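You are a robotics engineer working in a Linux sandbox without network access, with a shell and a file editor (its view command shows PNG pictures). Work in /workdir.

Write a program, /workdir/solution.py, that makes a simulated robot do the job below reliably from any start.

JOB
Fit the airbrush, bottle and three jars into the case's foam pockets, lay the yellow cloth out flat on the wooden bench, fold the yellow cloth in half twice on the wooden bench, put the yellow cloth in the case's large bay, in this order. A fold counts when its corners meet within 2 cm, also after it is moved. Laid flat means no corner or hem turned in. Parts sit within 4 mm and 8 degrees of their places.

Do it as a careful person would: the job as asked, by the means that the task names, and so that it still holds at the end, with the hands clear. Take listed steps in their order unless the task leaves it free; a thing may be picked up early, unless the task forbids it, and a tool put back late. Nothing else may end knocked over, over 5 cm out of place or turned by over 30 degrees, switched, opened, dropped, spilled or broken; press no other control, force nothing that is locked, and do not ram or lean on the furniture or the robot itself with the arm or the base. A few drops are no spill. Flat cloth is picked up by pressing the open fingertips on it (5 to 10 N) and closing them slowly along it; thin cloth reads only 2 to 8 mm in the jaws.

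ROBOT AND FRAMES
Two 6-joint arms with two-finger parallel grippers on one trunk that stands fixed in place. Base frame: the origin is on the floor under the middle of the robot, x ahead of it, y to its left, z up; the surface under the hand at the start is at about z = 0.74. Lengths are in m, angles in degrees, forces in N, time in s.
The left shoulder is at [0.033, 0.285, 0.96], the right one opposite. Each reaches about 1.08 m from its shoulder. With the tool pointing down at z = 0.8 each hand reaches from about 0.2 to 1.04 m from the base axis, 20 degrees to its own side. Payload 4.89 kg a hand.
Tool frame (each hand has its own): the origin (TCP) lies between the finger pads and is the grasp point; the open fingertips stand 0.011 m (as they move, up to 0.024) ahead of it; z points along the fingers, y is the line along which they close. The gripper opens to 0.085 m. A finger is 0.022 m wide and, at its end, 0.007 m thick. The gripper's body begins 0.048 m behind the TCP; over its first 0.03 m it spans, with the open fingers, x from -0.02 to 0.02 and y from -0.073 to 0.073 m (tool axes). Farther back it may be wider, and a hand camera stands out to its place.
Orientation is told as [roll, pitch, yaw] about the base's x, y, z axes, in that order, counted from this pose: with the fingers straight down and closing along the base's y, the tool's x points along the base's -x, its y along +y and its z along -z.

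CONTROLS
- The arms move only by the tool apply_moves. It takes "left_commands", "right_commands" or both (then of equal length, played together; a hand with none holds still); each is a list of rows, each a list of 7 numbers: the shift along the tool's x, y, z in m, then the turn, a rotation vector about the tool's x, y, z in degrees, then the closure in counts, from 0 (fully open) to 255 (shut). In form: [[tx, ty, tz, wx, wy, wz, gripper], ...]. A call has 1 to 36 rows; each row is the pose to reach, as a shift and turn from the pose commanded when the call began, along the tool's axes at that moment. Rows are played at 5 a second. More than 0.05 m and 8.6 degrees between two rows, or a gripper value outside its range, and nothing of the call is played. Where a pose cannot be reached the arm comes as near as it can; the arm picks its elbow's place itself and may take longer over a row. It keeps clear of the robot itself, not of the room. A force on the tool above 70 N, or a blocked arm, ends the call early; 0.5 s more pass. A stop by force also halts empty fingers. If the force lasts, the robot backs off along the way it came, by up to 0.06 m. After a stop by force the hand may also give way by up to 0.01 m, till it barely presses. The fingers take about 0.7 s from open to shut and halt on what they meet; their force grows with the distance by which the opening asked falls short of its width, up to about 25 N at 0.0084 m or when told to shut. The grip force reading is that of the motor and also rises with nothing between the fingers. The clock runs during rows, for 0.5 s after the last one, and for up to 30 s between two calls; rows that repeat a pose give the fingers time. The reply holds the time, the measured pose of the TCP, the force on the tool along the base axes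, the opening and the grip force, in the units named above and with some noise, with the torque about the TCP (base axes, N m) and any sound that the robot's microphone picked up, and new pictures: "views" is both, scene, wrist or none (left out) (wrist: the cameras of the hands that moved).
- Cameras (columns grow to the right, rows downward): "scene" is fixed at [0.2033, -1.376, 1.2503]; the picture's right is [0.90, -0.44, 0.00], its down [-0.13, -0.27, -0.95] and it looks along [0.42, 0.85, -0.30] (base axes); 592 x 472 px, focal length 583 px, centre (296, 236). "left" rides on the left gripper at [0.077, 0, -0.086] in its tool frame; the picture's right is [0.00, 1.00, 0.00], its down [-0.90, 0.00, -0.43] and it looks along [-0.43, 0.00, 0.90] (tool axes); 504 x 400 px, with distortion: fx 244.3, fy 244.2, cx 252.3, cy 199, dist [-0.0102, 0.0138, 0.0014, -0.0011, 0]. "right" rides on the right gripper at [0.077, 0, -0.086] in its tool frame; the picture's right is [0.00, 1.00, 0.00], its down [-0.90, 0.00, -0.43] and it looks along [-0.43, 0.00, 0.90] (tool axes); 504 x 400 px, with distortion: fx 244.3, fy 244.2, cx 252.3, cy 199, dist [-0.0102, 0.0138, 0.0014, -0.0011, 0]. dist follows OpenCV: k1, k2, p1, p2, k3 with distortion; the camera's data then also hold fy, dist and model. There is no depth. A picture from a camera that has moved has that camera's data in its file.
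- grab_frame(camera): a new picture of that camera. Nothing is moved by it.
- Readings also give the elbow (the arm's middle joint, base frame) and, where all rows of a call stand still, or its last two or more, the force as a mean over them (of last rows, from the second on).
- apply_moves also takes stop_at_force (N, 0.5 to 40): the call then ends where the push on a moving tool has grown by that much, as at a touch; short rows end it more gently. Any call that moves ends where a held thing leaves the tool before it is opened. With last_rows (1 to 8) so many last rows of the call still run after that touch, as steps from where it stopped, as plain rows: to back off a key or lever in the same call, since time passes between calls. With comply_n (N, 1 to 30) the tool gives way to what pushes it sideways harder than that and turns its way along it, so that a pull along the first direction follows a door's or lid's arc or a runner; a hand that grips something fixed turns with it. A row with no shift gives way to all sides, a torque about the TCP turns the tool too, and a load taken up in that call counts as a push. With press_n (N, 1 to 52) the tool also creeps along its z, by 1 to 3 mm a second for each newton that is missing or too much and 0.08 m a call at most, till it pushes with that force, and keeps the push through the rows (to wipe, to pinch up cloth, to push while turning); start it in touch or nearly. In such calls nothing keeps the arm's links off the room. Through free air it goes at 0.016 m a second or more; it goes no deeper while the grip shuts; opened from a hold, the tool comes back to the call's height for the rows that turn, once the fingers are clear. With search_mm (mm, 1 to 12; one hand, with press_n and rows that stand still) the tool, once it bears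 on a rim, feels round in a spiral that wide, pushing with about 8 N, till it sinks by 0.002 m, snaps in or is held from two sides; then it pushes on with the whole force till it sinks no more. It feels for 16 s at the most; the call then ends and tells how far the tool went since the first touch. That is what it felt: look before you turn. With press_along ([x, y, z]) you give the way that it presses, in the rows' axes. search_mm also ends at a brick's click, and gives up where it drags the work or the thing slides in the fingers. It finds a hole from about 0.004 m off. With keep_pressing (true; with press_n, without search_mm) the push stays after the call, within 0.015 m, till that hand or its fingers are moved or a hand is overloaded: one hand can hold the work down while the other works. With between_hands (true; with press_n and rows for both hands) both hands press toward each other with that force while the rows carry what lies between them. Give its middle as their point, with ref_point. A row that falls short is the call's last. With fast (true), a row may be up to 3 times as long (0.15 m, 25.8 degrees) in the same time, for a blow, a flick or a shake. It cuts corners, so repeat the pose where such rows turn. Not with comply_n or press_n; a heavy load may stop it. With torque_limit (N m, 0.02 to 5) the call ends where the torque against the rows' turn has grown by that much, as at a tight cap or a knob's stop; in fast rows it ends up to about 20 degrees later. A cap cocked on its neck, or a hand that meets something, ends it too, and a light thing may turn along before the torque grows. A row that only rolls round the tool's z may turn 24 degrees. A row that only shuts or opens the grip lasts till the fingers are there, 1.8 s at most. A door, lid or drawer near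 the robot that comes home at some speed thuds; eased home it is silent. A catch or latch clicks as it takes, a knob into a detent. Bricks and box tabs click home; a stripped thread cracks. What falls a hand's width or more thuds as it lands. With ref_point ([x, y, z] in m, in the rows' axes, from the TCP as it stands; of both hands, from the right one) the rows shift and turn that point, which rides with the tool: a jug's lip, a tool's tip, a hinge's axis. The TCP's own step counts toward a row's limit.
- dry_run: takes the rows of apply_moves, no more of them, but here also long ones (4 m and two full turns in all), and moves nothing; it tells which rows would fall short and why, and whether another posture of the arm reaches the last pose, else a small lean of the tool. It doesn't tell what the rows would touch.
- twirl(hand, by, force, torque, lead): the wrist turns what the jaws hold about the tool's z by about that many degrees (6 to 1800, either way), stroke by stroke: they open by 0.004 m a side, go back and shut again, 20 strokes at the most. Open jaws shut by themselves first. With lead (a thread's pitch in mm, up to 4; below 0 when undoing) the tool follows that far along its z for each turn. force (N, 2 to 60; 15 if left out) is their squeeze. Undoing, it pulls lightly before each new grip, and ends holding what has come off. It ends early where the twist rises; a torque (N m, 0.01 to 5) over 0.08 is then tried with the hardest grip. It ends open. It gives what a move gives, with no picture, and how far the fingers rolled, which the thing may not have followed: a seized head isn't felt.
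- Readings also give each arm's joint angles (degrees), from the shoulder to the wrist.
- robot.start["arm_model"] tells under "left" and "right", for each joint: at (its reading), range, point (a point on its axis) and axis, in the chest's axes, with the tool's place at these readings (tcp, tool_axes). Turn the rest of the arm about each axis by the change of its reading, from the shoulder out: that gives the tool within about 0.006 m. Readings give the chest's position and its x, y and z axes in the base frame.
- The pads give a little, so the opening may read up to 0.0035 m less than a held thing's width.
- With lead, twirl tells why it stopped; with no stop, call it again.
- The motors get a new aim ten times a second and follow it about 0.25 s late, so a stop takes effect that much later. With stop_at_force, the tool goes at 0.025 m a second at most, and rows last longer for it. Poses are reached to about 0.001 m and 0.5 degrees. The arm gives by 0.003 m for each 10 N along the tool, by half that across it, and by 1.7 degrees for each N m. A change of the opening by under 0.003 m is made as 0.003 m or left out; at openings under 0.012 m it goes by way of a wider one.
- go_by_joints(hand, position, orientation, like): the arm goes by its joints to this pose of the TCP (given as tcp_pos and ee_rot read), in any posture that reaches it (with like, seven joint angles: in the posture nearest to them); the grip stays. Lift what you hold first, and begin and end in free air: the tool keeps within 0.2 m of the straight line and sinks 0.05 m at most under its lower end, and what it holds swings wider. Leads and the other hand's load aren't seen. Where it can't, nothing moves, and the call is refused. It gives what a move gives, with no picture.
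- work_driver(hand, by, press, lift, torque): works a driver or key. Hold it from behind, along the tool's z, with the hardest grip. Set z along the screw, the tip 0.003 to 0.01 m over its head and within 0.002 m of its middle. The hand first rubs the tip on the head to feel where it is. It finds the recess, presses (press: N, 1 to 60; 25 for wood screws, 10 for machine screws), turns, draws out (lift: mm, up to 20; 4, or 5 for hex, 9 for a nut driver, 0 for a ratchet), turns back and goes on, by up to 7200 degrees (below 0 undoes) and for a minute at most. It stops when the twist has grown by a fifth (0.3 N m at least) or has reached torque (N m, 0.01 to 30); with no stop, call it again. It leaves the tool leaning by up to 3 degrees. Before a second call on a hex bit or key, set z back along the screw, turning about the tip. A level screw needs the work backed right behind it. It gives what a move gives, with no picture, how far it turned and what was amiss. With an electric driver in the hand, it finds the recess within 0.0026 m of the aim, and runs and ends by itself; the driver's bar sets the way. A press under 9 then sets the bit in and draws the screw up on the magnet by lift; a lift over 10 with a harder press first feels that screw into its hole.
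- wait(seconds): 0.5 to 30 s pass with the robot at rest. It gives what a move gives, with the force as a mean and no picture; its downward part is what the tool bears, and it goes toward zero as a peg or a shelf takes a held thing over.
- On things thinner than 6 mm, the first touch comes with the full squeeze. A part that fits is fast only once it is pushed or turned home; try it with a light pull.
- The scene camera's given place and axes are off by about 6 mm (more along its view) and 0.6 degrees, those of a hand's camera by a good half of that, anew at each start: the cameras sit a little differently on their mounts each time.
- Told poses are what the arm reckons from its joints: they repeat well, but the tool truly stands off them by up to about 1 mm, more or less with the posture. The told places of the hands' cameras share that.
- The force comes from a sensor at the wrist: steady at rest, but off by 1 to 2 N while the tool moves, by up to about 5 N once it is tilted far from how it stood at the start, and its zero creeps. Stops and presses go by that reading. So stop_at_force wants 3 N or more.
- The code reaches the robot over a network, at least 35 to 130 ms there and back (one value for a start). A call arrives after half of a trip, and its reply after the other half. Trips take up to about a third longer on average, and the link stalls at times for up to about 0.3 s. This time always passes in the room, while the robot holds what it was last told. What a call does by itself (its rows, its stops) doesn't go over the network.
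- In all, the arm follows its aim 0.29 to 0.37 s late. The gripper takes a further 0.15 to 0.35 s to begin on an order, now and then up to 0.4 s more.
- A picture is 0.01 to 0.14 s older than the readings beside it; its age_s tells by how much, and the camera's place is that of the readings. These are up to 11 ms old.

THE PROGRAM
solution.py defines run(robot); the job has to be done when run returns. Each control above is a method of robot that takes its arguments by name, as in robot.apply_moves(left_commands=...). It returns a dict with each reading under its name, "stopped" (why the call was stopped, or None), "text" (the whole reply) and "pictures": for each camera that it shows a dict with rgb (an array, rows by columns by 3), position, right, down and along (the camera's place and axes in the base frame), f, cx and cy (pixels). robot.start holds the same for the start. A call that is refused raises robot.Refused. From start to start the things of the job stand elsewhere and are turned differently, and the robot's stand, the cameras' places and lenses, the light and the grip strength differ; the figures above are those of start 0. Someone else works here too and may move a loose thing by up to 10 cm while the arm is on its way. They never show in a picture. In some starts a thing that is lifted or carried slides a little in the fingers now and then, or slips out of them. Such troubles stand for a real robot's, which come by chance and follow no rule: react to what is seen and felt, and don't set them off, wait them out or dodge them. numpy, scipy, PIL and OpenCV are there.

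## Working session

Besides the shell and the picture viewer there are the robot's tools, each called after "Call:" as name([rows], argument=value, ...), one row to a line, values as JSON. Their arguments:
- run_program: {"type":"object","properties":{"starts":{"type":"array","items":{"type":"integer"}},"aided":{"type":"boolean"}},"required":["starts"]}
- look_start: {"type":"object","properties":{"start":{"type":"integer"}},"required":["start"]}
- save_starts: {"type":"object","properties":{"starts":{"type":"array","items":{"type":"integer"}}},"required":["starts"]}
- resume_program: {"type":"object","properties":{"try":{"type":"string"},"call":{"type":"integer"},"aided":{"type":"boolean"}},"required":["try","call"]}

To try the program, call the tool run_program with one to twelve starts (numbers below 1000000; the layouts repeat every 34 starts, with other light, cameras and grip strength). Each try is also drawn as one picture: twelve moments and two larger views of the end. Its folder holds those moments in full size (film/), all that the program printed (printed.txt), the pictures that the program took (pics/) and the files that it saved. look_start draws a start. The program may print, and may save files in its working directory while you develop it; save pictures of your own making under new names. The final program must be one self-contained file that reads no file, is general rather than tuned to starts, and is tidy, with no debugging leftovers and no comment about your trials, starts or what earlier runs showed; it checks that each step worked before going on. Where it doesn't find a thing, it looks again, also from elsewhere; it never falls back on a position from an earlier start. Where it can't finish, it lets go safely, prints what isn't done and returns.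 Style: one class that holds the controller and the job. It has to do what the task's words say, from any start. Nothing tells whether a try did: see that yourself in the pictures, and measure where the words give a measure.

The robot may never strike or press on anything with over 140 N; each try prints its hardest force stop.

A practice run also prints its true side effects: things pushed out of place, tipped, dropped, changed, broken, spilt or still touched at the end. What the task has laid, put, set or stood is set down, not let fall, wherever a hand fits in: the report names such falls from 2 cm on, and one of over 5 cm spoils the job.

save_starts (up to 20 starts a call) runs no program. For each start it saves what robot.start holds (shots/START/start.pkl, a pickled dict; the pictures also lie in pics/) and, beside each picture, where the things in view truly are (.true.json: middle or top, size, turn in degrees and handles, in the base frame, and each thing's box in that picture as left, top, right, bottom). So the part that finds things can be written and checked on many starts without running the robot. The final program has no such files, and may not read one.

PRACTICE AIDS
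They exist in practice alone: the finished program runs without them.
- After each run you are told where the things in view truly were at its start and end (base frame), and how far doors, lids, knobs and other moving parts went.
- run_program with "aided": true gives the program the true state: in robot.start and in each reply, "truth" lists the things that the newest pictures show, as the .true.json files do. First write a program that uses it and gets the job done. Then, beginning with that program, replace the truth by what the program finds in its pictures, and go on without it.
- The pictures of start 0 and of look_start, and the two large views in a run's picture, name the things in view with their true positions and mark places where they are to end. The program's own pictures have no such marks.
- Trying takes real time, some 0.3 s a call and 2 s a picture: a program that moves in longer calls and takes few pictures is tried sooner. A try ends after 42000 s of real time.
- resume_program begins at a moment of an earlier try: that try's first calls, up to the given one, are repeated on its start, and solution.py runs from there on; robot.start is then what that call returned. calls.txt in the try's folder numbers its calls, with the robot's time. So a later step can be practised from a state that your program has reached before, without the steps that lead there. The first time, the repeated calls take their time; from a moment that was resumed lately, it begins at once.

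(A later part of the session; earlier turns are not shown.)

```bash
cd /workdir && cat src/10_class.py src/70_air.py src/75_lay.py
```

```text
class Job:
    """The robot's controller and the job that it does."""

    def __init__(self, robot):
        self.robot = robot
        self.reading = dict(robot.start)
        self.closure = {hand: 0 for hand in HANDS}
        self.mount = {camera: np.zeros(6) for camera in HANDS + ("scene",)}
        self.wood = {}
        self.top = 0.74
        self.bench = Record(near=-9.0, far=9.0, right=-9.0, left=9.0)
        self.boxes = {}
        self.heap = None
        self.case = None
        self.parts = []
        self.packed = set()
        self.homes = {}
        self.cloth_at = None
        self.bitten = []
        self.holding = None
        self.arms = {}
        for hand in HANDS:
            self.measure_arm(hand)

    # ------------------------------------------------------------------ the cloth in the air

    def side_poses(self, hand, point, pitches):
        """Headings and axes in which a hand may come at a hanging point, the easiest first."""
        ahead = heading(point - self.arms[hand].base)
        for swing, pitch in itertools.product((0, 15, -15, 30, -30, 45, 60), pitches):
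            course = ahead - self.side(hand) * swing
            yield toward(course), tool(0, pitch, course)

    def station(self, holder):
        """A place high over free bench to hang the cloth, and a pose from which the other hand sees it there."""
        hand = OTHER[holder]
        grid = self.bench_grid(0.02)
        grid = grid[self.within_reach(holder, grid, 0.36, 0.69) & self.within_reach(hand, grid, 0.55, 0.9)]
        merit = np.minimum(self.free(grid, 0.02), 0.14) + np.minimum(self.free(grid, 0.05, edge=False), 0.17) - 0.15 * np.abs(grid[:, 1] + 0.1 * self.side(hand))
        for spot in grid[np.argsort(-merit)]:
            place = spot + HANG_HEIGHT * UP
            if self.room(holder, place, tool(yaw=-90 * self.side(holder)), margin=3.0) < 0:
                continue
            for course, R in self.side_poses(hand, place, (-62, -52)):
                p = spot + 0.22 * UP - 0.29 * course - R @ CAMERA_PLACE
                if self.room(hand, p, R) > 0.02:
                    return place, (p, R)
        raise Trouble("there is no room to hang the cloth up")

    def keep_hold(self, hands):
        if not all(self.opening(hand) > HOLDS_CLOTH for hand in hands):
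            raise Trouble("the cloth has slipped out of the jaws")

    def find_tip(self, holder):
        """Hangs the cloth up and spins it before the other hand's camera; gives its lowest corner in the holder's axes."""
        hand = OTHER[holder]
        place, viewpoint = self.station(holder)
        spins = [tool(yaw=heading(place - self.arms[holder].base) - self.side(holder) * spin) for spin in (145, 100, 55, 10)]
        p, R = self.pose(hand)
        self.closure[hand] = 0
        self.move({holder: [self.pose(holder), (place, spins[0])], hand: [(p + [0, 0.05 * self.side(hand), 0], R), viewpoint]}, turn_speed=42)
        self.cloth_at = at_height(place, self.top)
        self.rest(1.0)
        views = []
        for R in spins:
            self.go(holder, place, R, turn_speed=42)
            self.keep_hold([holder])
            views.append(in_tool_axes(self.look(hand), self.pose(holder)))
        tip = hanging_tip(views, 0.022)
        if tip is None or not 0.12 < tip.length < 0.5:
            raise Trouble("the hanging cloth isn't to be seen")
        return tip

    def take_tip(self, holder, tip):
        """The free hand comes at the hanging corner edge-on and takes it by its faces; False where it misses."""
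        hand, p = OTHER[holder], self.pose(holder)[0]
        best = None
        for order, (course, axes) in enumerate(self.side_poses(hand, p, (-70, -60))):
            for way, height in itertools.product((tip.along, -tip.along), (0.14, 0.11, 0.17, 0.22)):
                yaw = heading(course) - heading(TOOL_DOWN @ way)
                place, spun = at_height(p, self.top + height + tip.grip[2]), tool(yaw=yaw)
                target = place + spun @ tip.grip
                before = target - 0.095 * course
                gap = min(self.room(holder, place, spun, margin=2.0), self.room(hand, target, axes), self.room(hand, before, axes, margin=6.0))
                merit = min(gap, 0.02) - 2e-4 * order - 5e-5 * abs(wrap(yaw + 90 * self.side(holder))) - 0.1 * max(way @ tip.grip, 0)
                if best is None or merit > best[0]:
                    best = (merit, place, spun, target, before, axes)
        _, place, spun, target, before, axes = best
        self.move({holder: [(place, spun)], hand: [(before, axes)]}, turn_speed=40)
        self.rest(1.0)
        self.go(hand, target, axes, speed=0.12)
        self.jaws([hand], 0.0, rows=2)
        if self.opening(hand) > HOLDS_CLOTH:
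            return True
        self.jaws([hand], FULL_OPENING)
        self.go(hand, before)
        return False

    def level_hands(self, low, goals):
        """Swings the hand that holds the lower end up round the other one, till both are at their goals."""
        high = OTHER[low]
        start = {hand: self.pose(hand) for hand in HANDS}
        first, last = start[low][0] - start[high][0], goals[low][0] - goals[high][0]
        ways = {hand: self.between(hand, start[hand], goals[hand])[0] for hand in HANDS}
        targets = {hand: [] for hand in HANDS}
        for t in (0.25, 0.5, 0.75, 1.0):
            p, R = ways[high](t)
            line = unit(unit(first) * np.cos(t * np.pi / 2) + unit(last) * np.sin(t * np.pi / 2))
            targets[high].append((p, R))
            targets[low].append((p + line * (norm(first) + t * (norm(last) - norm(first)) - 0.02 * np.sin(t * np.pi)),
                                 ways[low](t)[1]))
        return self.move(targets, speed=0.2, turn_speed=42)

    def abreast(self, middle, span):
        """Both hands side by side and pointing down, their cameras outward."""
        return {hand: (middle + [0, self.side(hand) * span / 2, 0], tool(yaw=-90 * self.side(hand))) for hand in HANDS}

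    def span(self):
        return norm(self.pose("left")[0] - self.pose("right")[0])

    def stretch(self):
        """Draws the cloth taut between the hands, gently."""
        for rows in (9, 8, 8, 8):
            self.keep_hold(HANDS)
            (p, R), span = self.pose("left"), self.span()
            self.play({"left": [(p, R)] * rows}, press_n=3, press_along=[float(v) for v in R.T @ unit(p - self.pose("right")[0])])
            if self.span() < span + 0.012:
                break
        self.keep_hold(HANDS)

    def find_diagonal(self, holder):
        """Passes the hanging cloth from hand to hand, by its lowest corner, till the hands hold two opposite corners."""
        by_corner = False
        for _ in range(7):
            tip = self.find_tip(holder)
            if self.take_tip(holder, tip):
                self.level_hands(OTHER[holder], self.abreast(self.cloth_at + 0.38 * UP, max(self.span() - 0.025, 0.17)))
                if by_corner and tip.length > 0.38 and min(map(self.opening, HANDS)) > HOLDS_CLOTH:
                    return self.stretch()
                if self.opening(OTHER[holder]) > HOLDS_CLOTH:
                    self.jaws([holder], FULL_OPENING, rows=2)
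                    holder, by_corner = OTHER[holder], True
        raise Trouble("the cloth's corners weren't found")

    # ------------------------------------------------------------------ pinching and laying

    def footing(self, place, R, opening):
        """The pose in which fingers that come down at a place meet something, and how far a fingertip is off the ground then."""
        points = at_height(place, 0) + finger_points(opening) @ R.T
        boxes = [box for name, box in self.boxes.items() if name not in ("case", "shirt")] + case_boxes(self.case)
        z = max(self.top - points[:, 2].min(), *((box.top - points[:, 2])[outside(box, points) < 0.003].max(initial=0) for box in boxes))
        fingertips = place + np.outer([1, -1], R[:, 1]) * (opening + 0.007) / 2
        return (at_height(place, z), R), z - finger_reach(opening) - self.ground(fingertips).min()

    def grip_choices(self, places, opening, level=True):
        """Poses for hands that close along given directions at given places, the roomiest first."""
        found = []
        for flips in itertools.product((-90, 90), repeat=len(places)):
            stands = {hand: self.footing(p, tool(yaw=heading(closing) + flip), opening) for (hand, (p, closing)), flip in zip(places.items(), flips)}
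            grips = {hand: pose for hand, (pose, _) in stands.items()}
            between = self.apart(self.others_parked(grips))
            if min(between, *(self.room(hand, *lifted(grips[hand], z), margin=2.0) for hand in grips for z in (0, 0.13))) > 0.004:
                if not level or all(off < 0.001 for _, off in stands.values()):
                    roll = sum(max(abs(self.posture(hand, *grips[hand]).joints[5]) - 100, 0) for hand in grips)
                    found.append((min(between, 0.1) - 0.001 * roll, grips))
        return [grips for _, grips in sorted(found, key=lambda entry: -entry[0])]

    def press(self, hands, force):
        self.play({hand: [self.pose(hand)] * 6 for hand in hands}, press_n=force)

    def pinch(self, grips, opening, force=8, drift=0.0):
        """Pinches the lying cloth and lifts it a little; False where a hand has got none."""
        self.come({hand: lifted(pose, 0.03) for hand, pose in grips.items()}, opening)
        self.move({hand: [lifted(pose, 0.005)] for hand, pose in grips.items()}, speed=0.025, stop_at_force=6)
        self.press(grips, force)
        share = list(np.linspace(0, 1, 9)) + [1.0] * 2
        self.play({hand: [(self.pose(hand)[0] + t * drift, self.pose(hand)[1]) for t in share] for hand in grips},
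                  {hand: [self.counts((1 - t) * opening) for t in share] for hand in grips}, press_n=force)
        self.shift(list(grips), 0.025 * UP, speed=0.06)
        return all(HOLDS_CLOTH < self.opening(hand) < 0.014 for hand in grips)

    def unpinch(self, hands, out, opening, pull):
        """Sets pinched pleats down and draws them flat, opening the jaws toward out with the fingertips on the cloth."""
        lows = {hand: self.pose(hand)[0] - 0.012 * out for hand in hands}
        self.move({hand: [(at_height(p, self.ground(p, 0.012) + FINGER_REACH + 0.002 + self.opening(hand)), self.pose(hand)[1])]
                   for hand, p in lows.items()}, speed=0.04)
        share = [0.0] * 3 + list(np.linspace(0, 1, 8)[1:]) + [1.0]
        self.play({hand: [(self.pose(hand)[0] + t * (opening / 2 + pull) * out, self.pose(hand)[1]) for t in share] for hand in hands},
                  {hand: [self.counts(t * opening) for t in share] for hand in hands}, press_n=5)
        self.rise(hands)

    def release(self, hands, out):
        """Lets the laid cloth go, the hands moving toward out so that the fingers behind don't rub over it."""
        share = np.linspace(0, 1, 5)[[1, 2, 3, 4, 4]]
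        self.play({hand: [(self.pose(hand)[0] + t * 0.022 * out, self.pose(hand)[1]) for t in share] for hand in hands},
                  {hand: [self.counts(min(1.5 * t, 1) * 0.044) for t in share] for hand in hands})
        self.rise(hands)

    @staticmethod
    def in_frame(poses, facing):
        """Poses as seen from their middle, looking in a direction."""
        frame, middle = turn(UP, facing), np.mean([p for p, _ in poses.values()], axis=0)
        return {hand: (frame.T @ (p - middle) * [1, 1, 0], frame.T @ R) for hand, (p, R) in poses.items()}

    def drag_way(self, lay):
        """Waypoints that lay down cloth hanging so deep under the fingers, trailing as they move out to their end."""
        frame, depth, touch = turn(UP, lay.out), lay.depth, lay.depth + FINGER_REACH
        steps = [(-depth - lay.slide, touch + 0.03, lay.lean), (-depth - lay.slide + 0.005, touch + 0.012, lay.lean),
                 (-depth, touch - 0.02, lay.lean), (-0.02, lay.height + 0.008, 0), (0.0, lay.height, 0)]
        return {hand: [(at_height(lay.end + frame @ (p + [x, 0, 0]), self.ground(lay.end + frame @ p, 0.015) + z),
                        frame @ turn([0, 1, 0], lean) @ R) for x, z, lean in steps] for hand, (p, R) in lay.hold.items()}

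    def plan_lay(self, holds, outline, depth, final=True, slide=0.07, height=0.045, course=0):
        """Finds where to lay the cloth; or None.

        Each way to hold it gives the hands' poses and the heading in which it may be dragged from them. The outline is
        seen from the hands' middle, looking that way. Unless the lay is final, the cloth may lie on the board."""
        grid, found = self.bench_grid(0.0125), []
        off_all, off_tall, off_tall_on_way = self.free_map(), self.free_map(0.02), self.free_map(0.02, edge=False)
        for (grips, facing), out in itertools.product(holds, range(-180, 180, 10)):
            hold, frame, ends = self.in_frame(grips, facing), turn(UP, out), grid
            if abs(wrap(out - facing)) > 125 or (len(hold) == 2 and unit(frame @ hold["left"][0])[1] < -0.01):
                continue
            for hand, (p, _) in hold.items():
                ends = ends[self.within_reach(hand, ends + frame @ (p + [0.045, 0, 0]), 0.31, 0.9)
                            & self.within_reach(hand, ends + frame @ (p - [depth + slide, 0, 0]), 0.3, 0.92)]
            lying = ends[:, None] + outline @ frame.T
            clear = off_all(lying).min(axis=1)
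            gap = np.minimum(clear if final else off_tall(lying).min(axis=1), off_tall_on_way(lying - slide * toward(out)).min(axis=1) + 0.02)
            merit = (np.minimum(gap, 0.04) + 0.1 * np.minimum(clear, 0.08) - (0.008 + course / 3000) * abs(np.sin(np.radians(out - course))) - 4e-5 * abs(wrap(out - facing))
                     - 0.03 * np.linalg.norm(lying.mean(axis=1)[:, :2] - [0.62, 0], axis=1))
            found += [(merit[k] - 1e-4 * lean, Record(grips=grips, hold=hold, end=ends[k], out=out, swing=wrap(out - facing), gap=gap[k], depth=depth,
                                                      slide=slide, height=height, lean=lean))
                      for k in np.argsort(-merit)[:15:3] for lean in (0, 22)]
        return next((lay for _, lay in sorted(found, key=lambda entry: -entry[0])[:120] if self.can_lay(lay)), None)

    def can_lay(self, lay):
        rows = {hand: [lifted(lay.grips[hand], 0.03), *points, lifted((points[-1][0] + 0.045 * toward(lay.out), points[-1][1]), 0.12)]
                for hand, points in self.drag_way(lay).items()}
        return self.leeway({hand: rows.get(hand, [self.park(hand)] * 7) for hand in HANDS}) > 0.006

    def carry_to(self, goals):
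        """Carries the cloth to where the hands are at their goals, turning two hands as one."""
        if len(goals) == 1:
            return self.move({hand: [goal] for hand, goal in goals.items()}, speed=0.13, turn_speed=30)
        start = {hand: self.pose(hand) for hand in HANDS}
        middles = [(poses["left"][0] + poses["right"][0]) / 2 for poses in (start, goals)]
        lines = [poses["left"][0] - poses["right"][0] for poses in (start, goals)]
        swing = wrap(heading(lines[1]) - heading(lines[0]))
        ways = {hand: Rotation.from_matrix(start[hand][1].T @ turn(UP, -swing) @ goals[hand][1]).as_rotvec() for hand in HANDS}
        targets = {hand: [] for hand in HANDS}
        for t in np.linspace(0, 1, 2 + int(abs(swing) / 15))[1:]:
            line = toward(heading(lines[0]) + t * swing) * (norm(lines[0]) + t * (norm(lines[1]) - norm(lines[0])))
            for hand in HANDS:
                targets[hand].append((middles[0] + t * (middles[1] - middles[0]) + self.side(hand) * line / 2,
                                      turn(UP, t * swing) @ start[hand][1] @ Rotation.from_rotvec(t * ways[hand]).as_matrix()))
        return self.move(targets, speed=0.16, turn_speed=34)

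    def drag(self, lay):
        """Lays the hanging cloth down."""
        points = self.drag_way(lay)
        self.carry_to({hand: way[0] for hand, way in points.items()})
        self.cloth_at = lay.end - lay.depth / 2 * toward(lay.out)
        self.keep_hold(points)
        self.move({hand: way[1:-1] for hand, way in points.items()}, speed=0.12)
        self.move({hand: way[-1:] for hand, way in points.items()}, speed=0.06)
        self.keep_hold(points)
```

```bash
cd /workdir && cat src/80_cloth.py src/dev.py exp/c6.py
```

```text
    # ------------------------------------------------------------------ laying the cloth out flat

    def bite(self, shape):
        """Takes the cloth by a lobe of it and lifts it; gives the hand."""
        inner = shape.inner[::37]
        depth = np.linalg.norm(inner[:, None] - shape.rim[::5], axis=2).min(axis=1)
        merit = np.linalg.norm(inner - shape.middle, axis=1) - 3 * np.maximum(0.028 - depth, 0) + np.minimum(self.free(inner, 0.02), 0.06)
        for point in self.bitten[-3:]:
            merit -= 0.08 * (np.linalg.norm(inner - point, axis=1) < 0.035)
        for level, p in itertools.product((True, False), inner[np.argsort(-merit)[:40:2]]):
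            for hand in sorted(HANDS, key=lambda hand: abs(norm(p - self.arms[hand].base) - 0.6)):
                for grips in self.grip_choices({hand: (p, np.cross(UP, unit(p - shape.middle)))}, 0.06, level):
                    self.bitten.append(p)
                    if not self.pinch(grips, 0.06, 7):
                        raise Trouble("the jaws missed the cloth")
                    self.move({hand: [self.within_arms({hand: lifted(grips[hand], 0.26)})[hand]]})
                    return hand
        raise Trouble("the cloth is out of reach")

    def open_out(self, shape):
        """Lays the crumpled cloth down as a triangle, keeps one end in hand, and spreads it by that end and a free corner."""
        self.find_diagonal(self.bite(shape))
        grips = {hand: self.pose(hand) for hand in HANDS}
        outline = rim_of([(0.02, 0.235), (0.02, -0.235), (-0.25, -0.05), (-0.25, 0.05)])
        lay = self.plan_lay([(grips, 0), (grips, 180)], outline, 0.22, final=False, height=0.032)
        if lay is None:
            raise Trouble("there is no room to lay the cloth down")
        self.drag(lay)
        apex = lay.end - 0.22 * toward(lay.out)
        hand = min(HANDS, key=lambda hand: abs(norm((apex - self.arms[hand].base)[:2]) - 0.6))
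        self.holding = OTHER[hand]
        self.release([hand], toward(lay.out))
        held = Record(p=at_height(self.pose(self.holding)[0], 0))
        for _ in range(3):
            self.cloth_at = (2 * apex + self.pose(hand)[0]) / 3
            shape = self.see_cloth(0.33, looks=1)
            corners = [tip for tip in tips(shape) if 0.21 < norm(tip.p - held.p) < 0.355 and tip.angle > 55]
            if not any(self.spread({hand: tip, self.holding: held}, shape, 0.29) for tip in sorted(corners, key=roughness)):
                break
            if not self.holding:
                return
        raise Trouble("no free corner of the cloth was to be had")

    def lay_again(self, shape, iron):
        """Spreads the nearly open cloth anew; False where no two corners are fit for that.

        The roughest corner is left to trail and straighten out, or else it is held and ironed flat."""
        corners = [tip for tip in tips(shape) if 65 < tip.angle < 118]
        pairs = [(a, b) for a, b in itertools.permutations(corners, 2)
                 if 0.25 < norm(a.p - b.p) < 0.36 and (a.p - b.p)[1] > -0.1 and 55 < degrees_between(a.out, b.out) < 125]
        worst = lambda pair: max(map(roughness, pair))
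        order = lambda pair: (-worst(pair) if iron and worst(pair) < 0.022 else worst(pair)) - 0.006 * unit(pair[0].p - pair[1].p)[1]
        return any(self.spread(dict(zip(HANDS, pair)), shape, 0.27) for pair in sorted(pairs, key=order))

    def spread(self, corners, shape, depth):
        """Lifts the cloth by two neighbouring corners and lays it out trailing; False where the hands have no room for that."""
        line = unit(corners["left"].p - corners["right"].p)
        inward = np.cross(UP, line) * np.sign(np.cross(UP, line) @ (shape.middle - corners["left"].p))
        places = {}
        for hand in self.idle():
            along, across = sorted((turn(UP, way) @ -corners[hand].out for way in (45, -45)), key=lambda side: side @ inward)
            places[hand] = corners[hand].p + SIDE_IN * along + (HEM_IN + PINCH / 2) * across, across
        choices = [{**{hand: self.pose(hand) for hand in HANDS}, **grips} for grips in self.grip_choices(places, PINCH)[:2]]
        holds = [({hand: squared(pose, line) for hand, pose in grips.items()}, heading(-inward)) for grips in choices]
        lay = self.plan_lay(holds, oblong(depth, CLOTH_SIDE, CLOTH_SIDE), depth)
        if lay is None or lay.gap < -0.025:
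            return False
        grips = choices[[hold is lay.grips for hold, _ in holds].index(True)]
        if not self.pinch({hand: grips[hand] for hand in places}, PINCH):
            self.unpinch(list(places), -inward, PINCH, -0.013)
            return True
        self.holding = None
        start = {hand: way[0] for hand, way in self.drag_way(lay).items()}
        onward = ((start["left"][0] + start["right"][0] - grips["left"][0] - grips["right"][0]) / 2 + 0.14 * inward) / 2
        steps = [self.within_arms({hand: (at_height(p + shift, self.top + z), R) for hand, (p, R) in lay.grips.items()})
                 for shift, z in ((0.08 * inward, 0.17), (onward, depth + 0.03))]
        self.move({hand: [step[hand] for step in steps] for hand in HANDS}, speed=0.17)
        self.carry_to(start)
        self.stretch()
        lay.hold = {hand: (unit(p) * (self.span() - 0.002) / 2, R) for hand, (p, R) in lay.hold.items()}
        self.drag(lay)
        self.unpinch(HANDS, toward(lay.out), PINCH, 0.022)
        return True

    # ------------------------------------------------------------------ folding and stowing

    def fold_holds(self, shape, spines, both):
        """Ways to pinch the cloth on the line of its next fold, each with a heading in which to lay it."""
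        box, holds = bounds(shape), []
        for k in [int(box.size.argmax())] if spines else (0, 1):
            across, line = box.axes[:, k], box.axes[:, 1 - k]
            ends = [halfway(shape, box.middle + side * (box.size[1 - k] / 2 - FOLD_IN) * line, across) for side in (1, -1)]
            if both:
                pairs = [{hand: (p, across) for hand, p in zip(HANDS, pair)} for pair in (ends, ends[::-1]) if unit(pair[0] - pair[1])[1] > -0.3]
            else:
                pairs = [{hand: ((ends[0] + ends[1]) / 2, across)} for hand in HANDS]
            holds += [(grips, heading(way * across)) for places in pairs for grips in self.grip_choices(places, PINCH)[:1] for way in (1, -1)]
        return holds

    def fold(self, shape, spines):
        """Lifts the cloth by its middle line and lays it down doubled; gives the sides on which its folds then lie."""
        depth = (CLOTH_SIDE - PINCH) / 2
        outline = oblong(depth, CLOTH_SIDE / 2, CLOTH_SIDE / (1 + len(spines)))
        lays = (self.plan_lay(self.fold_holds(shape, spines, both), outline, depth, slide=0.06, height=0.031 + 0.003 * len(spines),
                              course=0 if spines else 90)
                for both in self.fold_hands(spines))
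        lay = next(filter(None, lays), None)
        if lay is None:
            raise Trouble("the hands have no room to fold the cloth")
        if not self.pinch(lay.grips, PINCH, 8 + 2 * len(spines)):
            self.unpinch(list(lay.grips), np.zeros(3), PINCH, 0.0)
            return spines
        self.move({hand: [(at_height(p, self.top + depth + FINGER_REACH + 0.03), R)] for hand, (p, R) in lay.grips.items()}, speed=0.12)
        self.drag(lay)
        self.release(list(lay.grips), toward(lay.out))
        return [turn(UP, lay.swing) @ spine for spine in spines] + [toward(lay.out)]

    def fold_hands(self, spines):
        return (True, False)[:1 + len(spines)]

    def stow_pinch(self, box, k, way):
        return box.middle + (box.size[k] / 2 - 0.012 - PINCH / 2) * way, PINCH, 0.0, box.size[k] - 0.012 - PINCH

    def stow(self, shape, spines):
        """Takes the folded cloth beside its last fold and lays it into the bay; gives the sides on which its folds then lie."""
        box = bounds(shape)
        k = int(np.argmax(np.abs(spines[-1] @ box.axes)))
        way = box.axes[:, k] * np.sign(spines[-1] @ box.axes[:, k])
        place, opening, drift, depth = self.stow_pinch(box, k, way)
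        bay = self.case[0] + self.case[1] @ BAY_MIDDLE
        lays = [Record(grips=grips, hold=self.in_frame(grips, heading(way)), out=out, swing=wrap(out - heading(way)), depth=depth, slide=0.035,
                       end=bay + (depth - CLOTH_SIDE / 4 + 0.004) * toward(out), height=0.04, lean=0)
                for hand in HANDS[::-1] for grips in self.grip_choices({hand: (place, way)}, opening)
                for out in heading(self.case[1][:, 0]) + np.array([0, 180, 90, 270])]
        crosswise = lambda lay: abs(toward(lay.out) @ self.case[1][:, 1]) > 0.5
        lay = next(filter(self.can_lay, sorted(lays, key=lambda lay: abs(lay.swing) + 200 * crosswise(lay))), None)
        if lay is None:
            raise Trouble("the hands have no room to carry the cloth to the bay")
        (hand, (p, R)), = lay.grips.items()
        if not self.pinch(lay.grips, opening, 10, drift):
            self.unpinch([hand], way, opening, -0.013)
            return spines
        start = self.drag_way(lay)[hand][0]
        line = np.linspace(p, start[0], 20)
        height = max(box.top for box in self.boxes.values() if outside(box, line).min() < 0.11) + depth + FINGER_REACH + 0.02
        self.move({hand: [(at_height(p - 0.5 * depth * way, height), R)]}, speed=0.1)
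        self.carry_to({hand: (at_height(start[0], height), start[1])})
        self.drag(lay)
        self.stow_release(hand, toward(lay.out), opening)
        return [turn(UP, lay.swing) @ spine for spine in spines]

    def stow_release(self, hand, out, opening):
        self.unpinch([hand], out, opening, 0.0)

    def in_bay(self, shape):
        return bool(np.all(np.abs(((shape.rim - self.case[0]) @ self.case[1] - BAY_MIDDLE)[:, :2]) < np.array(BAY_SIZE) / 2 + 0.008))

    def put_cloth_away(self):
        """Takes the cloth on, step by step, from whatever state it is seen in."""
        spines, lays = [], 0
        for _ in range(CLOTH_STEPS):
            try:
                if self.cloth_at is None:
                    self.survey()
                    if self.cloth_at is None:
                        break
                shape = self.see_cloth()
                if not neat(shape, len(spines), lays):
                    spines = []
                    lays += 1
                    if shape.area < 0.72 * CLOTH_SIDE ** 2 or not self.lay_again(shape, iron=lays % 2 == 1):
                        self.open_out(shape)
                elif len(spines) == 2:
                    if self.in_bay(shape):
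                        return
                    spines = self.stow(shape, spines)
                elif self.free(shape.rim).min() > -0.008 or spines or not self.lay_again(shape, iron=False):
                    spines = self.fold(shape, spines)
            except Trouble as trouble:
                print("trying again:", trouble)
                self.put_down()
        raise Trouble("the cloth isn't folded in the bay")

    def run(self):
        steps = [("finding the way round", self.calibrate), ("fitting the parts into their pockets", self.pack),
                 ("making room on the bench", self.make_room), ("laying out, folding and stowing the cloth", self.put_cloth_away)]
        try:
            while steps:
                steps[0][1]()
                steps.pop(0)
        except (Trouble, self.robot.Refused) as trouble:
            print(f"stopped, since {trouble}; not done:", ", ".join(name for name, _ in steps))
        self.put_down()
        self.travel(self.others_parked({}), brisk=True)


import pickle, time, sys, os, json
LOG = open('dev.txt', 'w', buffering=1)
PK = open('log2.pkl', 'wb')
_print = print
def say(*a): _print(*a, file=LOG)
def print(*a, **k): say('PRINT', *a); _print(*a, **k)
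np.set_printoptions(precision=4, suppress=True, linewidth=200)
mm = lambda v: np.round(1000 * np.asarray(v, float), 1)
class Tap:
    def __init__(s, robot, job): s.r, s.j, s.start, s.Refused, s.n = robot, job, robot.start, robot.Refused, 0; s.spent = {}
    def __getattr__(s, name):
        f = getattr(s.r, name)
        def g(**k):
            s.n += 1; t = time.time()
            if t - s.j.t0 > s.j.limit: raise SystemError('real time is up')
            out = f(**k); s.spent[name] = s.spent.get(name, 0) + time.time() - t
            if name == 'grab_frame': s.j.frame = out
            return out
        return g
class Dev(Job):
    def __init__(s, robot):
        s.log = []; s.t0 = time.time(); s.limit = 1800
        super().__init__(Tap(robot, s))
        s.T = robot.start.get('truth')
    def look(s, camera, tag=''):
        v = super().look(camera)
        s.T = s.frame.get('truth', s.T)
        v.index = len(s.log); tag = tag or ' '.join(sys._getframe(k).f_code.co_name for k in (1, 2, 3) if sys._getframe(k).f_code.co_name[0] != '<')
        tag = tag.replace('look ', '')
        pic = {k: x for k, x in s.frame['pictures'][camera].items() if k != 'rgb'}
        e = dict(cam=camera, tag=tag, pic=pic, truth=s.frame.get('truth'), mount=s.mount[camera], wood=s.wood.get(camera), call=s.robot.n,
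                 reading={k: x for k, x in s.reading.items() if k not in ('pictures', 'text', 'arm_model', 'truth')})
        s.log.append(tag); pickle.dump(e, PK); PK.flush()
        say('  look', v.index, camera, tag, 'call', s.robot.n)
        return v
    def play(s, poses, closures=None, **o):
        lee = s.leeway(poses)
        ok = super().play(poses, closures, **o)
        r = s.reading
        say('   [%d %.0f/%.0f]' % (s.robot.n, r['clock'], time.time() - s.t0), ' | '.join(f"{h[0]} {r[h+'_tcp_pos']} {r[h+'_ee_rot']} w={r[h+'_gripper_width']} F={r[h+'_ft_force']}" + (f" T={r[h+'_torque']}" if 'press_n' in o else '') for h in poses), sys._getframe(1).f_code.co_name, sys._getframe(2).f_code.co_name, 'lee %.3f' % lee, (r['stopped'] or '')[:70],
              *[l[:200] for l in r['text'].split('\n') if 'out of reach' in l or 'sound' in l or 'heard' in l or 'search' in l])
        return ok
    def true(s, name):
        return [o for o in (s.T or []) if o['name'] == name]
    def versus(s, part):
        T = s.true({'jar': 'mixing jar', 'bottle': 'cleaner bottle', 'airbrush': 'airbrush'}[part.kind.name]); m = middle_of(part)
        txt = f'{part.kind.name} {getattr(part,"score",0):.2f} at {m.round(3)} tilt {degrees_between(part.R[:,2],UP):.0f}'
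        if T:
            o = min(T, key=lambda o: norm(m - o['centre'])); txt += f' err {mm(m - o["centre"])} true tilt {o["tilt"]}'
        return txt
    def inspect(s, point):
        f = super().inspect(point); say('INSPECT', point.round(3), [s.versus(p) for p in f]); return f
    def search_parts(s, n):
        super().search_parts(n); say('SEARCH', n, [s.versus(p) for p in s.parts])
    def note_case(s, views, guess, *tries):
        ok = super().note_case(views, guess, *tries); T = s.true('airbrush case')
        say('CASE', ok, *([s.case[0], heading(s.case[1][:, 0])] if ok else []), *([mm(s.case[0][:2] - T[0]['centre'][:2]), round(wrap(heading(s.case[1][:, 0]) - T[0]['yaw']), 1)] if T and ok else [])); return ok
    def take(s, part, grip):
        say('TAKE', s.versus(part), grip.hand, 'slant', grip.slant, 'gap %.3f' % grip.gap); super().take(part, grip); say('TOOK', s.opening(grip.hand))
    def lower(s, hand, pose):
        d = super().lower(hand, pose); say('LOWER', mm(d), s.force(hand)); return d
    def misfit(s, index, views):
        part = super().misfit(index, views); say('SITS', index, part and s.versus(part)); return part
    def stands_empty(s, index, views):
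        e = super().stands_empty(index, views)
        if e: say('EMPTY', index)
        return e
    def corners(s):
        c = s.true('yellow cloth')
        return np.array(c[0]['own_corners']) if c and 'own_corners' in c[0] else None
    def state(s):
        """true measures: sides, diagonals, pair gaps, spread"""
        C = s.corners()
        if C is None: return None
        d = lambda i, k: norm(C[i] - C[k]); sides = np.array([d(i, (i + 1) % 4) for i in range(4)]); diag = np.array([d(0, 2), d(1, 3)])
        pairs = min(sides[[0, 2]], sides[[1, 3]], key=max)
        return Record(C=C, sides=sides, diag=diag, pairs=pairs, spread=max(*sides, *diag), open=s.true('yellow cloth')[0].get('lies_open'))
    def tell(s, tag):
        t = s.state()
        if t: say('TRUE', tag, 'open', t.open, 'sides', mm(t.sides).round(), 'diag', mm(t.diag).round(), 'z', mm(t.C[:, 2] - .74).round())
    def near(s, hands):
        C = s.corners()
        if C is None: return ''
        out = []
        for h in hands:
            p, R = s.pose(h); k = int(np.linalg.norm(C - p, axis=1).argmin()); out.append(f'{h[0]} c{k} {mm((C[k] - p) @ R).round()} w={mm(s.opening(h))}')
        return ' | '.join(out)
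    def see_cloth(s, *a, **k):
        sh = super().see_cloth(*a, **k); b = bounds(sh)
        say('SHAPE', len(s.log) - 1, 'area %.2f sure %.2f' % (sh.area / CLOTH_SIDE ** 2, sh.sure.mean()), 'size', mm(b.size), 'ex %.1f lack %.1f' % (1000 * b.excess, 1000 * b.lack), 'blunt', mm(b.blunt),
            'tips', [(round(t.angle), round(1000 * t.flaw)) for t in tips(sh)])
        s.tell('seen'); return sh
    def find_tip(s, holder):
        t = super().find_tip(holder); C = s.corners(); p, R = s.pose(holder)
        say('TIP', holder, 'len %.3f miss %.3f' % (t.length, t.miss), 'grip', mm(t.grip).round(), 'along %.0f' % heading(t.along), *(['true', mm((C[C[:, 2].argmin()] - p) @ R).round(), s.near([holder])] if C is not None else [])); return t
    def take_tip(s, holder, tip):
        ok = super().take_tip(holder, tip); s.look('scene', 'took'); say('TOOKTIP', ok, s.near(HANDS)); return ok
    def stretch(s):
        super().stretch(); s.look('scene', 'stretched'); say('STRETCH %.3f' % s.span(), s.near(HANDS))
    def pinch(s, grips, opening, force=8, drift=0.0):
        ok = super().pinch(grips, opening, force, drift); s.look('scene', 'pinched')
        say('PINCH', sys._getframe(1).f_code.co_name, ok, [(h[0], mm(g[0][:2]).round().tolist(), round(heading(g[1][:, 1]))) for h, g in grips.items()], s.near(grips)); return ok
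    def drag(s, lay):
        say('DRAG', sys._getframe(1).f_code.co_name, list(lay.hold), 'end', lay.end[:2], 'out %.0f swing %.0f lean %d gap %.3f' % (lay.out, lay.swing, lay.lean, getattr(lay, 'gap', 0)))
        super().drag(lay); s.look('scene', 'dragged'); s.tell('dragged')
    def carry_to(s, goals):
        ok = super().carry_to(goals)
        if sys._getframe(1).f_code.co_name == 'drag': s.look('scene', 'hanging'); s.tell('hanging')
        return ok
    def push(s, name, away):
        m = s.boxes[name].middle; super().push(name, away); say('PUSH', name, mm(s.boxes[name].middle - m))
    def cloth(s, cam='scene', tag=''):
        s.look(cam, tag); c = s.true('yellow cloth')[0]
        say('CLOTH', tag, {k: c[k] for k in c if k not in ('name', 'box', 'corners')})
        return np.array(c['own_corners'])
    def save(s):
        say('TIME', round(time.time() - s.t0), {k: round(v) for k, v in s.robot.spent.items()}, 'cpu', round(time.process_time()), 'pictures', len(s.log))
        import resource; say('MEM', resource.getrusage(0).ru_maxrss // 1000)


def run(robot):
    j = Dev(robot)
    try:
        experiment(j)
    except Exception as e:
        import traceback; say(traceback.format_exc()); print('ERR', repr(e)[:120])
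    finally:
        j.save()

import traceback
_neat = neat
def neat(shape, folds, lays):
    seen, t = _neat(shape, folds, lays), JOB.state()
    good = bool(t) and [np.abs(t.sides - .33).max() < .009 and np.abs(t.diag - .4667).max() < .016, t.pairs.max() < .025, t.spread < .04][folds]
    say('NEAT', folds, lays, 'seen', seen, 'true', good)
    return seen or good
def experiment(j):
    global JOB; JOB = j; j.limit = 5700
    n = int(os.getcwd().split('start')[-1]); V = STARTS.index(n) if n in STARTS else 0
    if V % 3 == 2: j.fold_hands = lambda spines: (False,) if spines else (True,)
    def variant(k):
        say('VARIANT', k)
        for name in ('stow_pinch', 'stow_release'): j.__dict__.pop(name, None)
        if k % 4 == 1: j.stow_release = lambda hand, out, opening: j.release([hand], out)
        if k % 4 == 2: j.stow_pinch = lambda box, i, way: (box.middle + (box.size[i] / 2 - 0.016) * way, 0.05, -0.025 * way, box.size[i] - 0.045)
        if k % 4 == 3: j.stow_pinch = lambda box, i, way: (box.middle + (box.size[i] / 2 - 0.012 - 0.018) * way, 0.036, 0.0, box.size[i] - 0.012 - 0.036)
    stow = j.stow
    def keep(shape, spines): j.spines = stow(shape, spines); return j.spines
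    j.stow = keep
    variant(V)
    j.calibrate()
    try: j.pack()
    except Trouble as t:
        print('pack failed', t); j.put_down()
        for k, part in enumerate(j.parts): j.boxes[f'part{k}'] = part_box(part)
    print('packed', round(j.reading['clock']), round(time.time() - j.t0))
    for k in range(4):
        try:
            if k == 0: j.make_room()
            j.put_cloth_away(); break
        except (SystemError, Trouble): raise
        except Exception: say(traceback.format_exc()); print('bug'); j.put_down()
    t = j.state(); print('stowed', round(j.reading['clock']), round(time.time() - j.t0), t and mm(t.spread))
    for k in range(1, 4):
        if j.state().spread > .035 or time.time() - j.t0 > j.limit - 500: break
        variant(V + k); j.spines = stow(j.see_cloth(), j.spines); j.see_cloth(); print('again', mm(j.state().spread))
STARTS = [1, 3, 4, 5, 6, 7, 9, 10, 11, 12, 14, 15]
```

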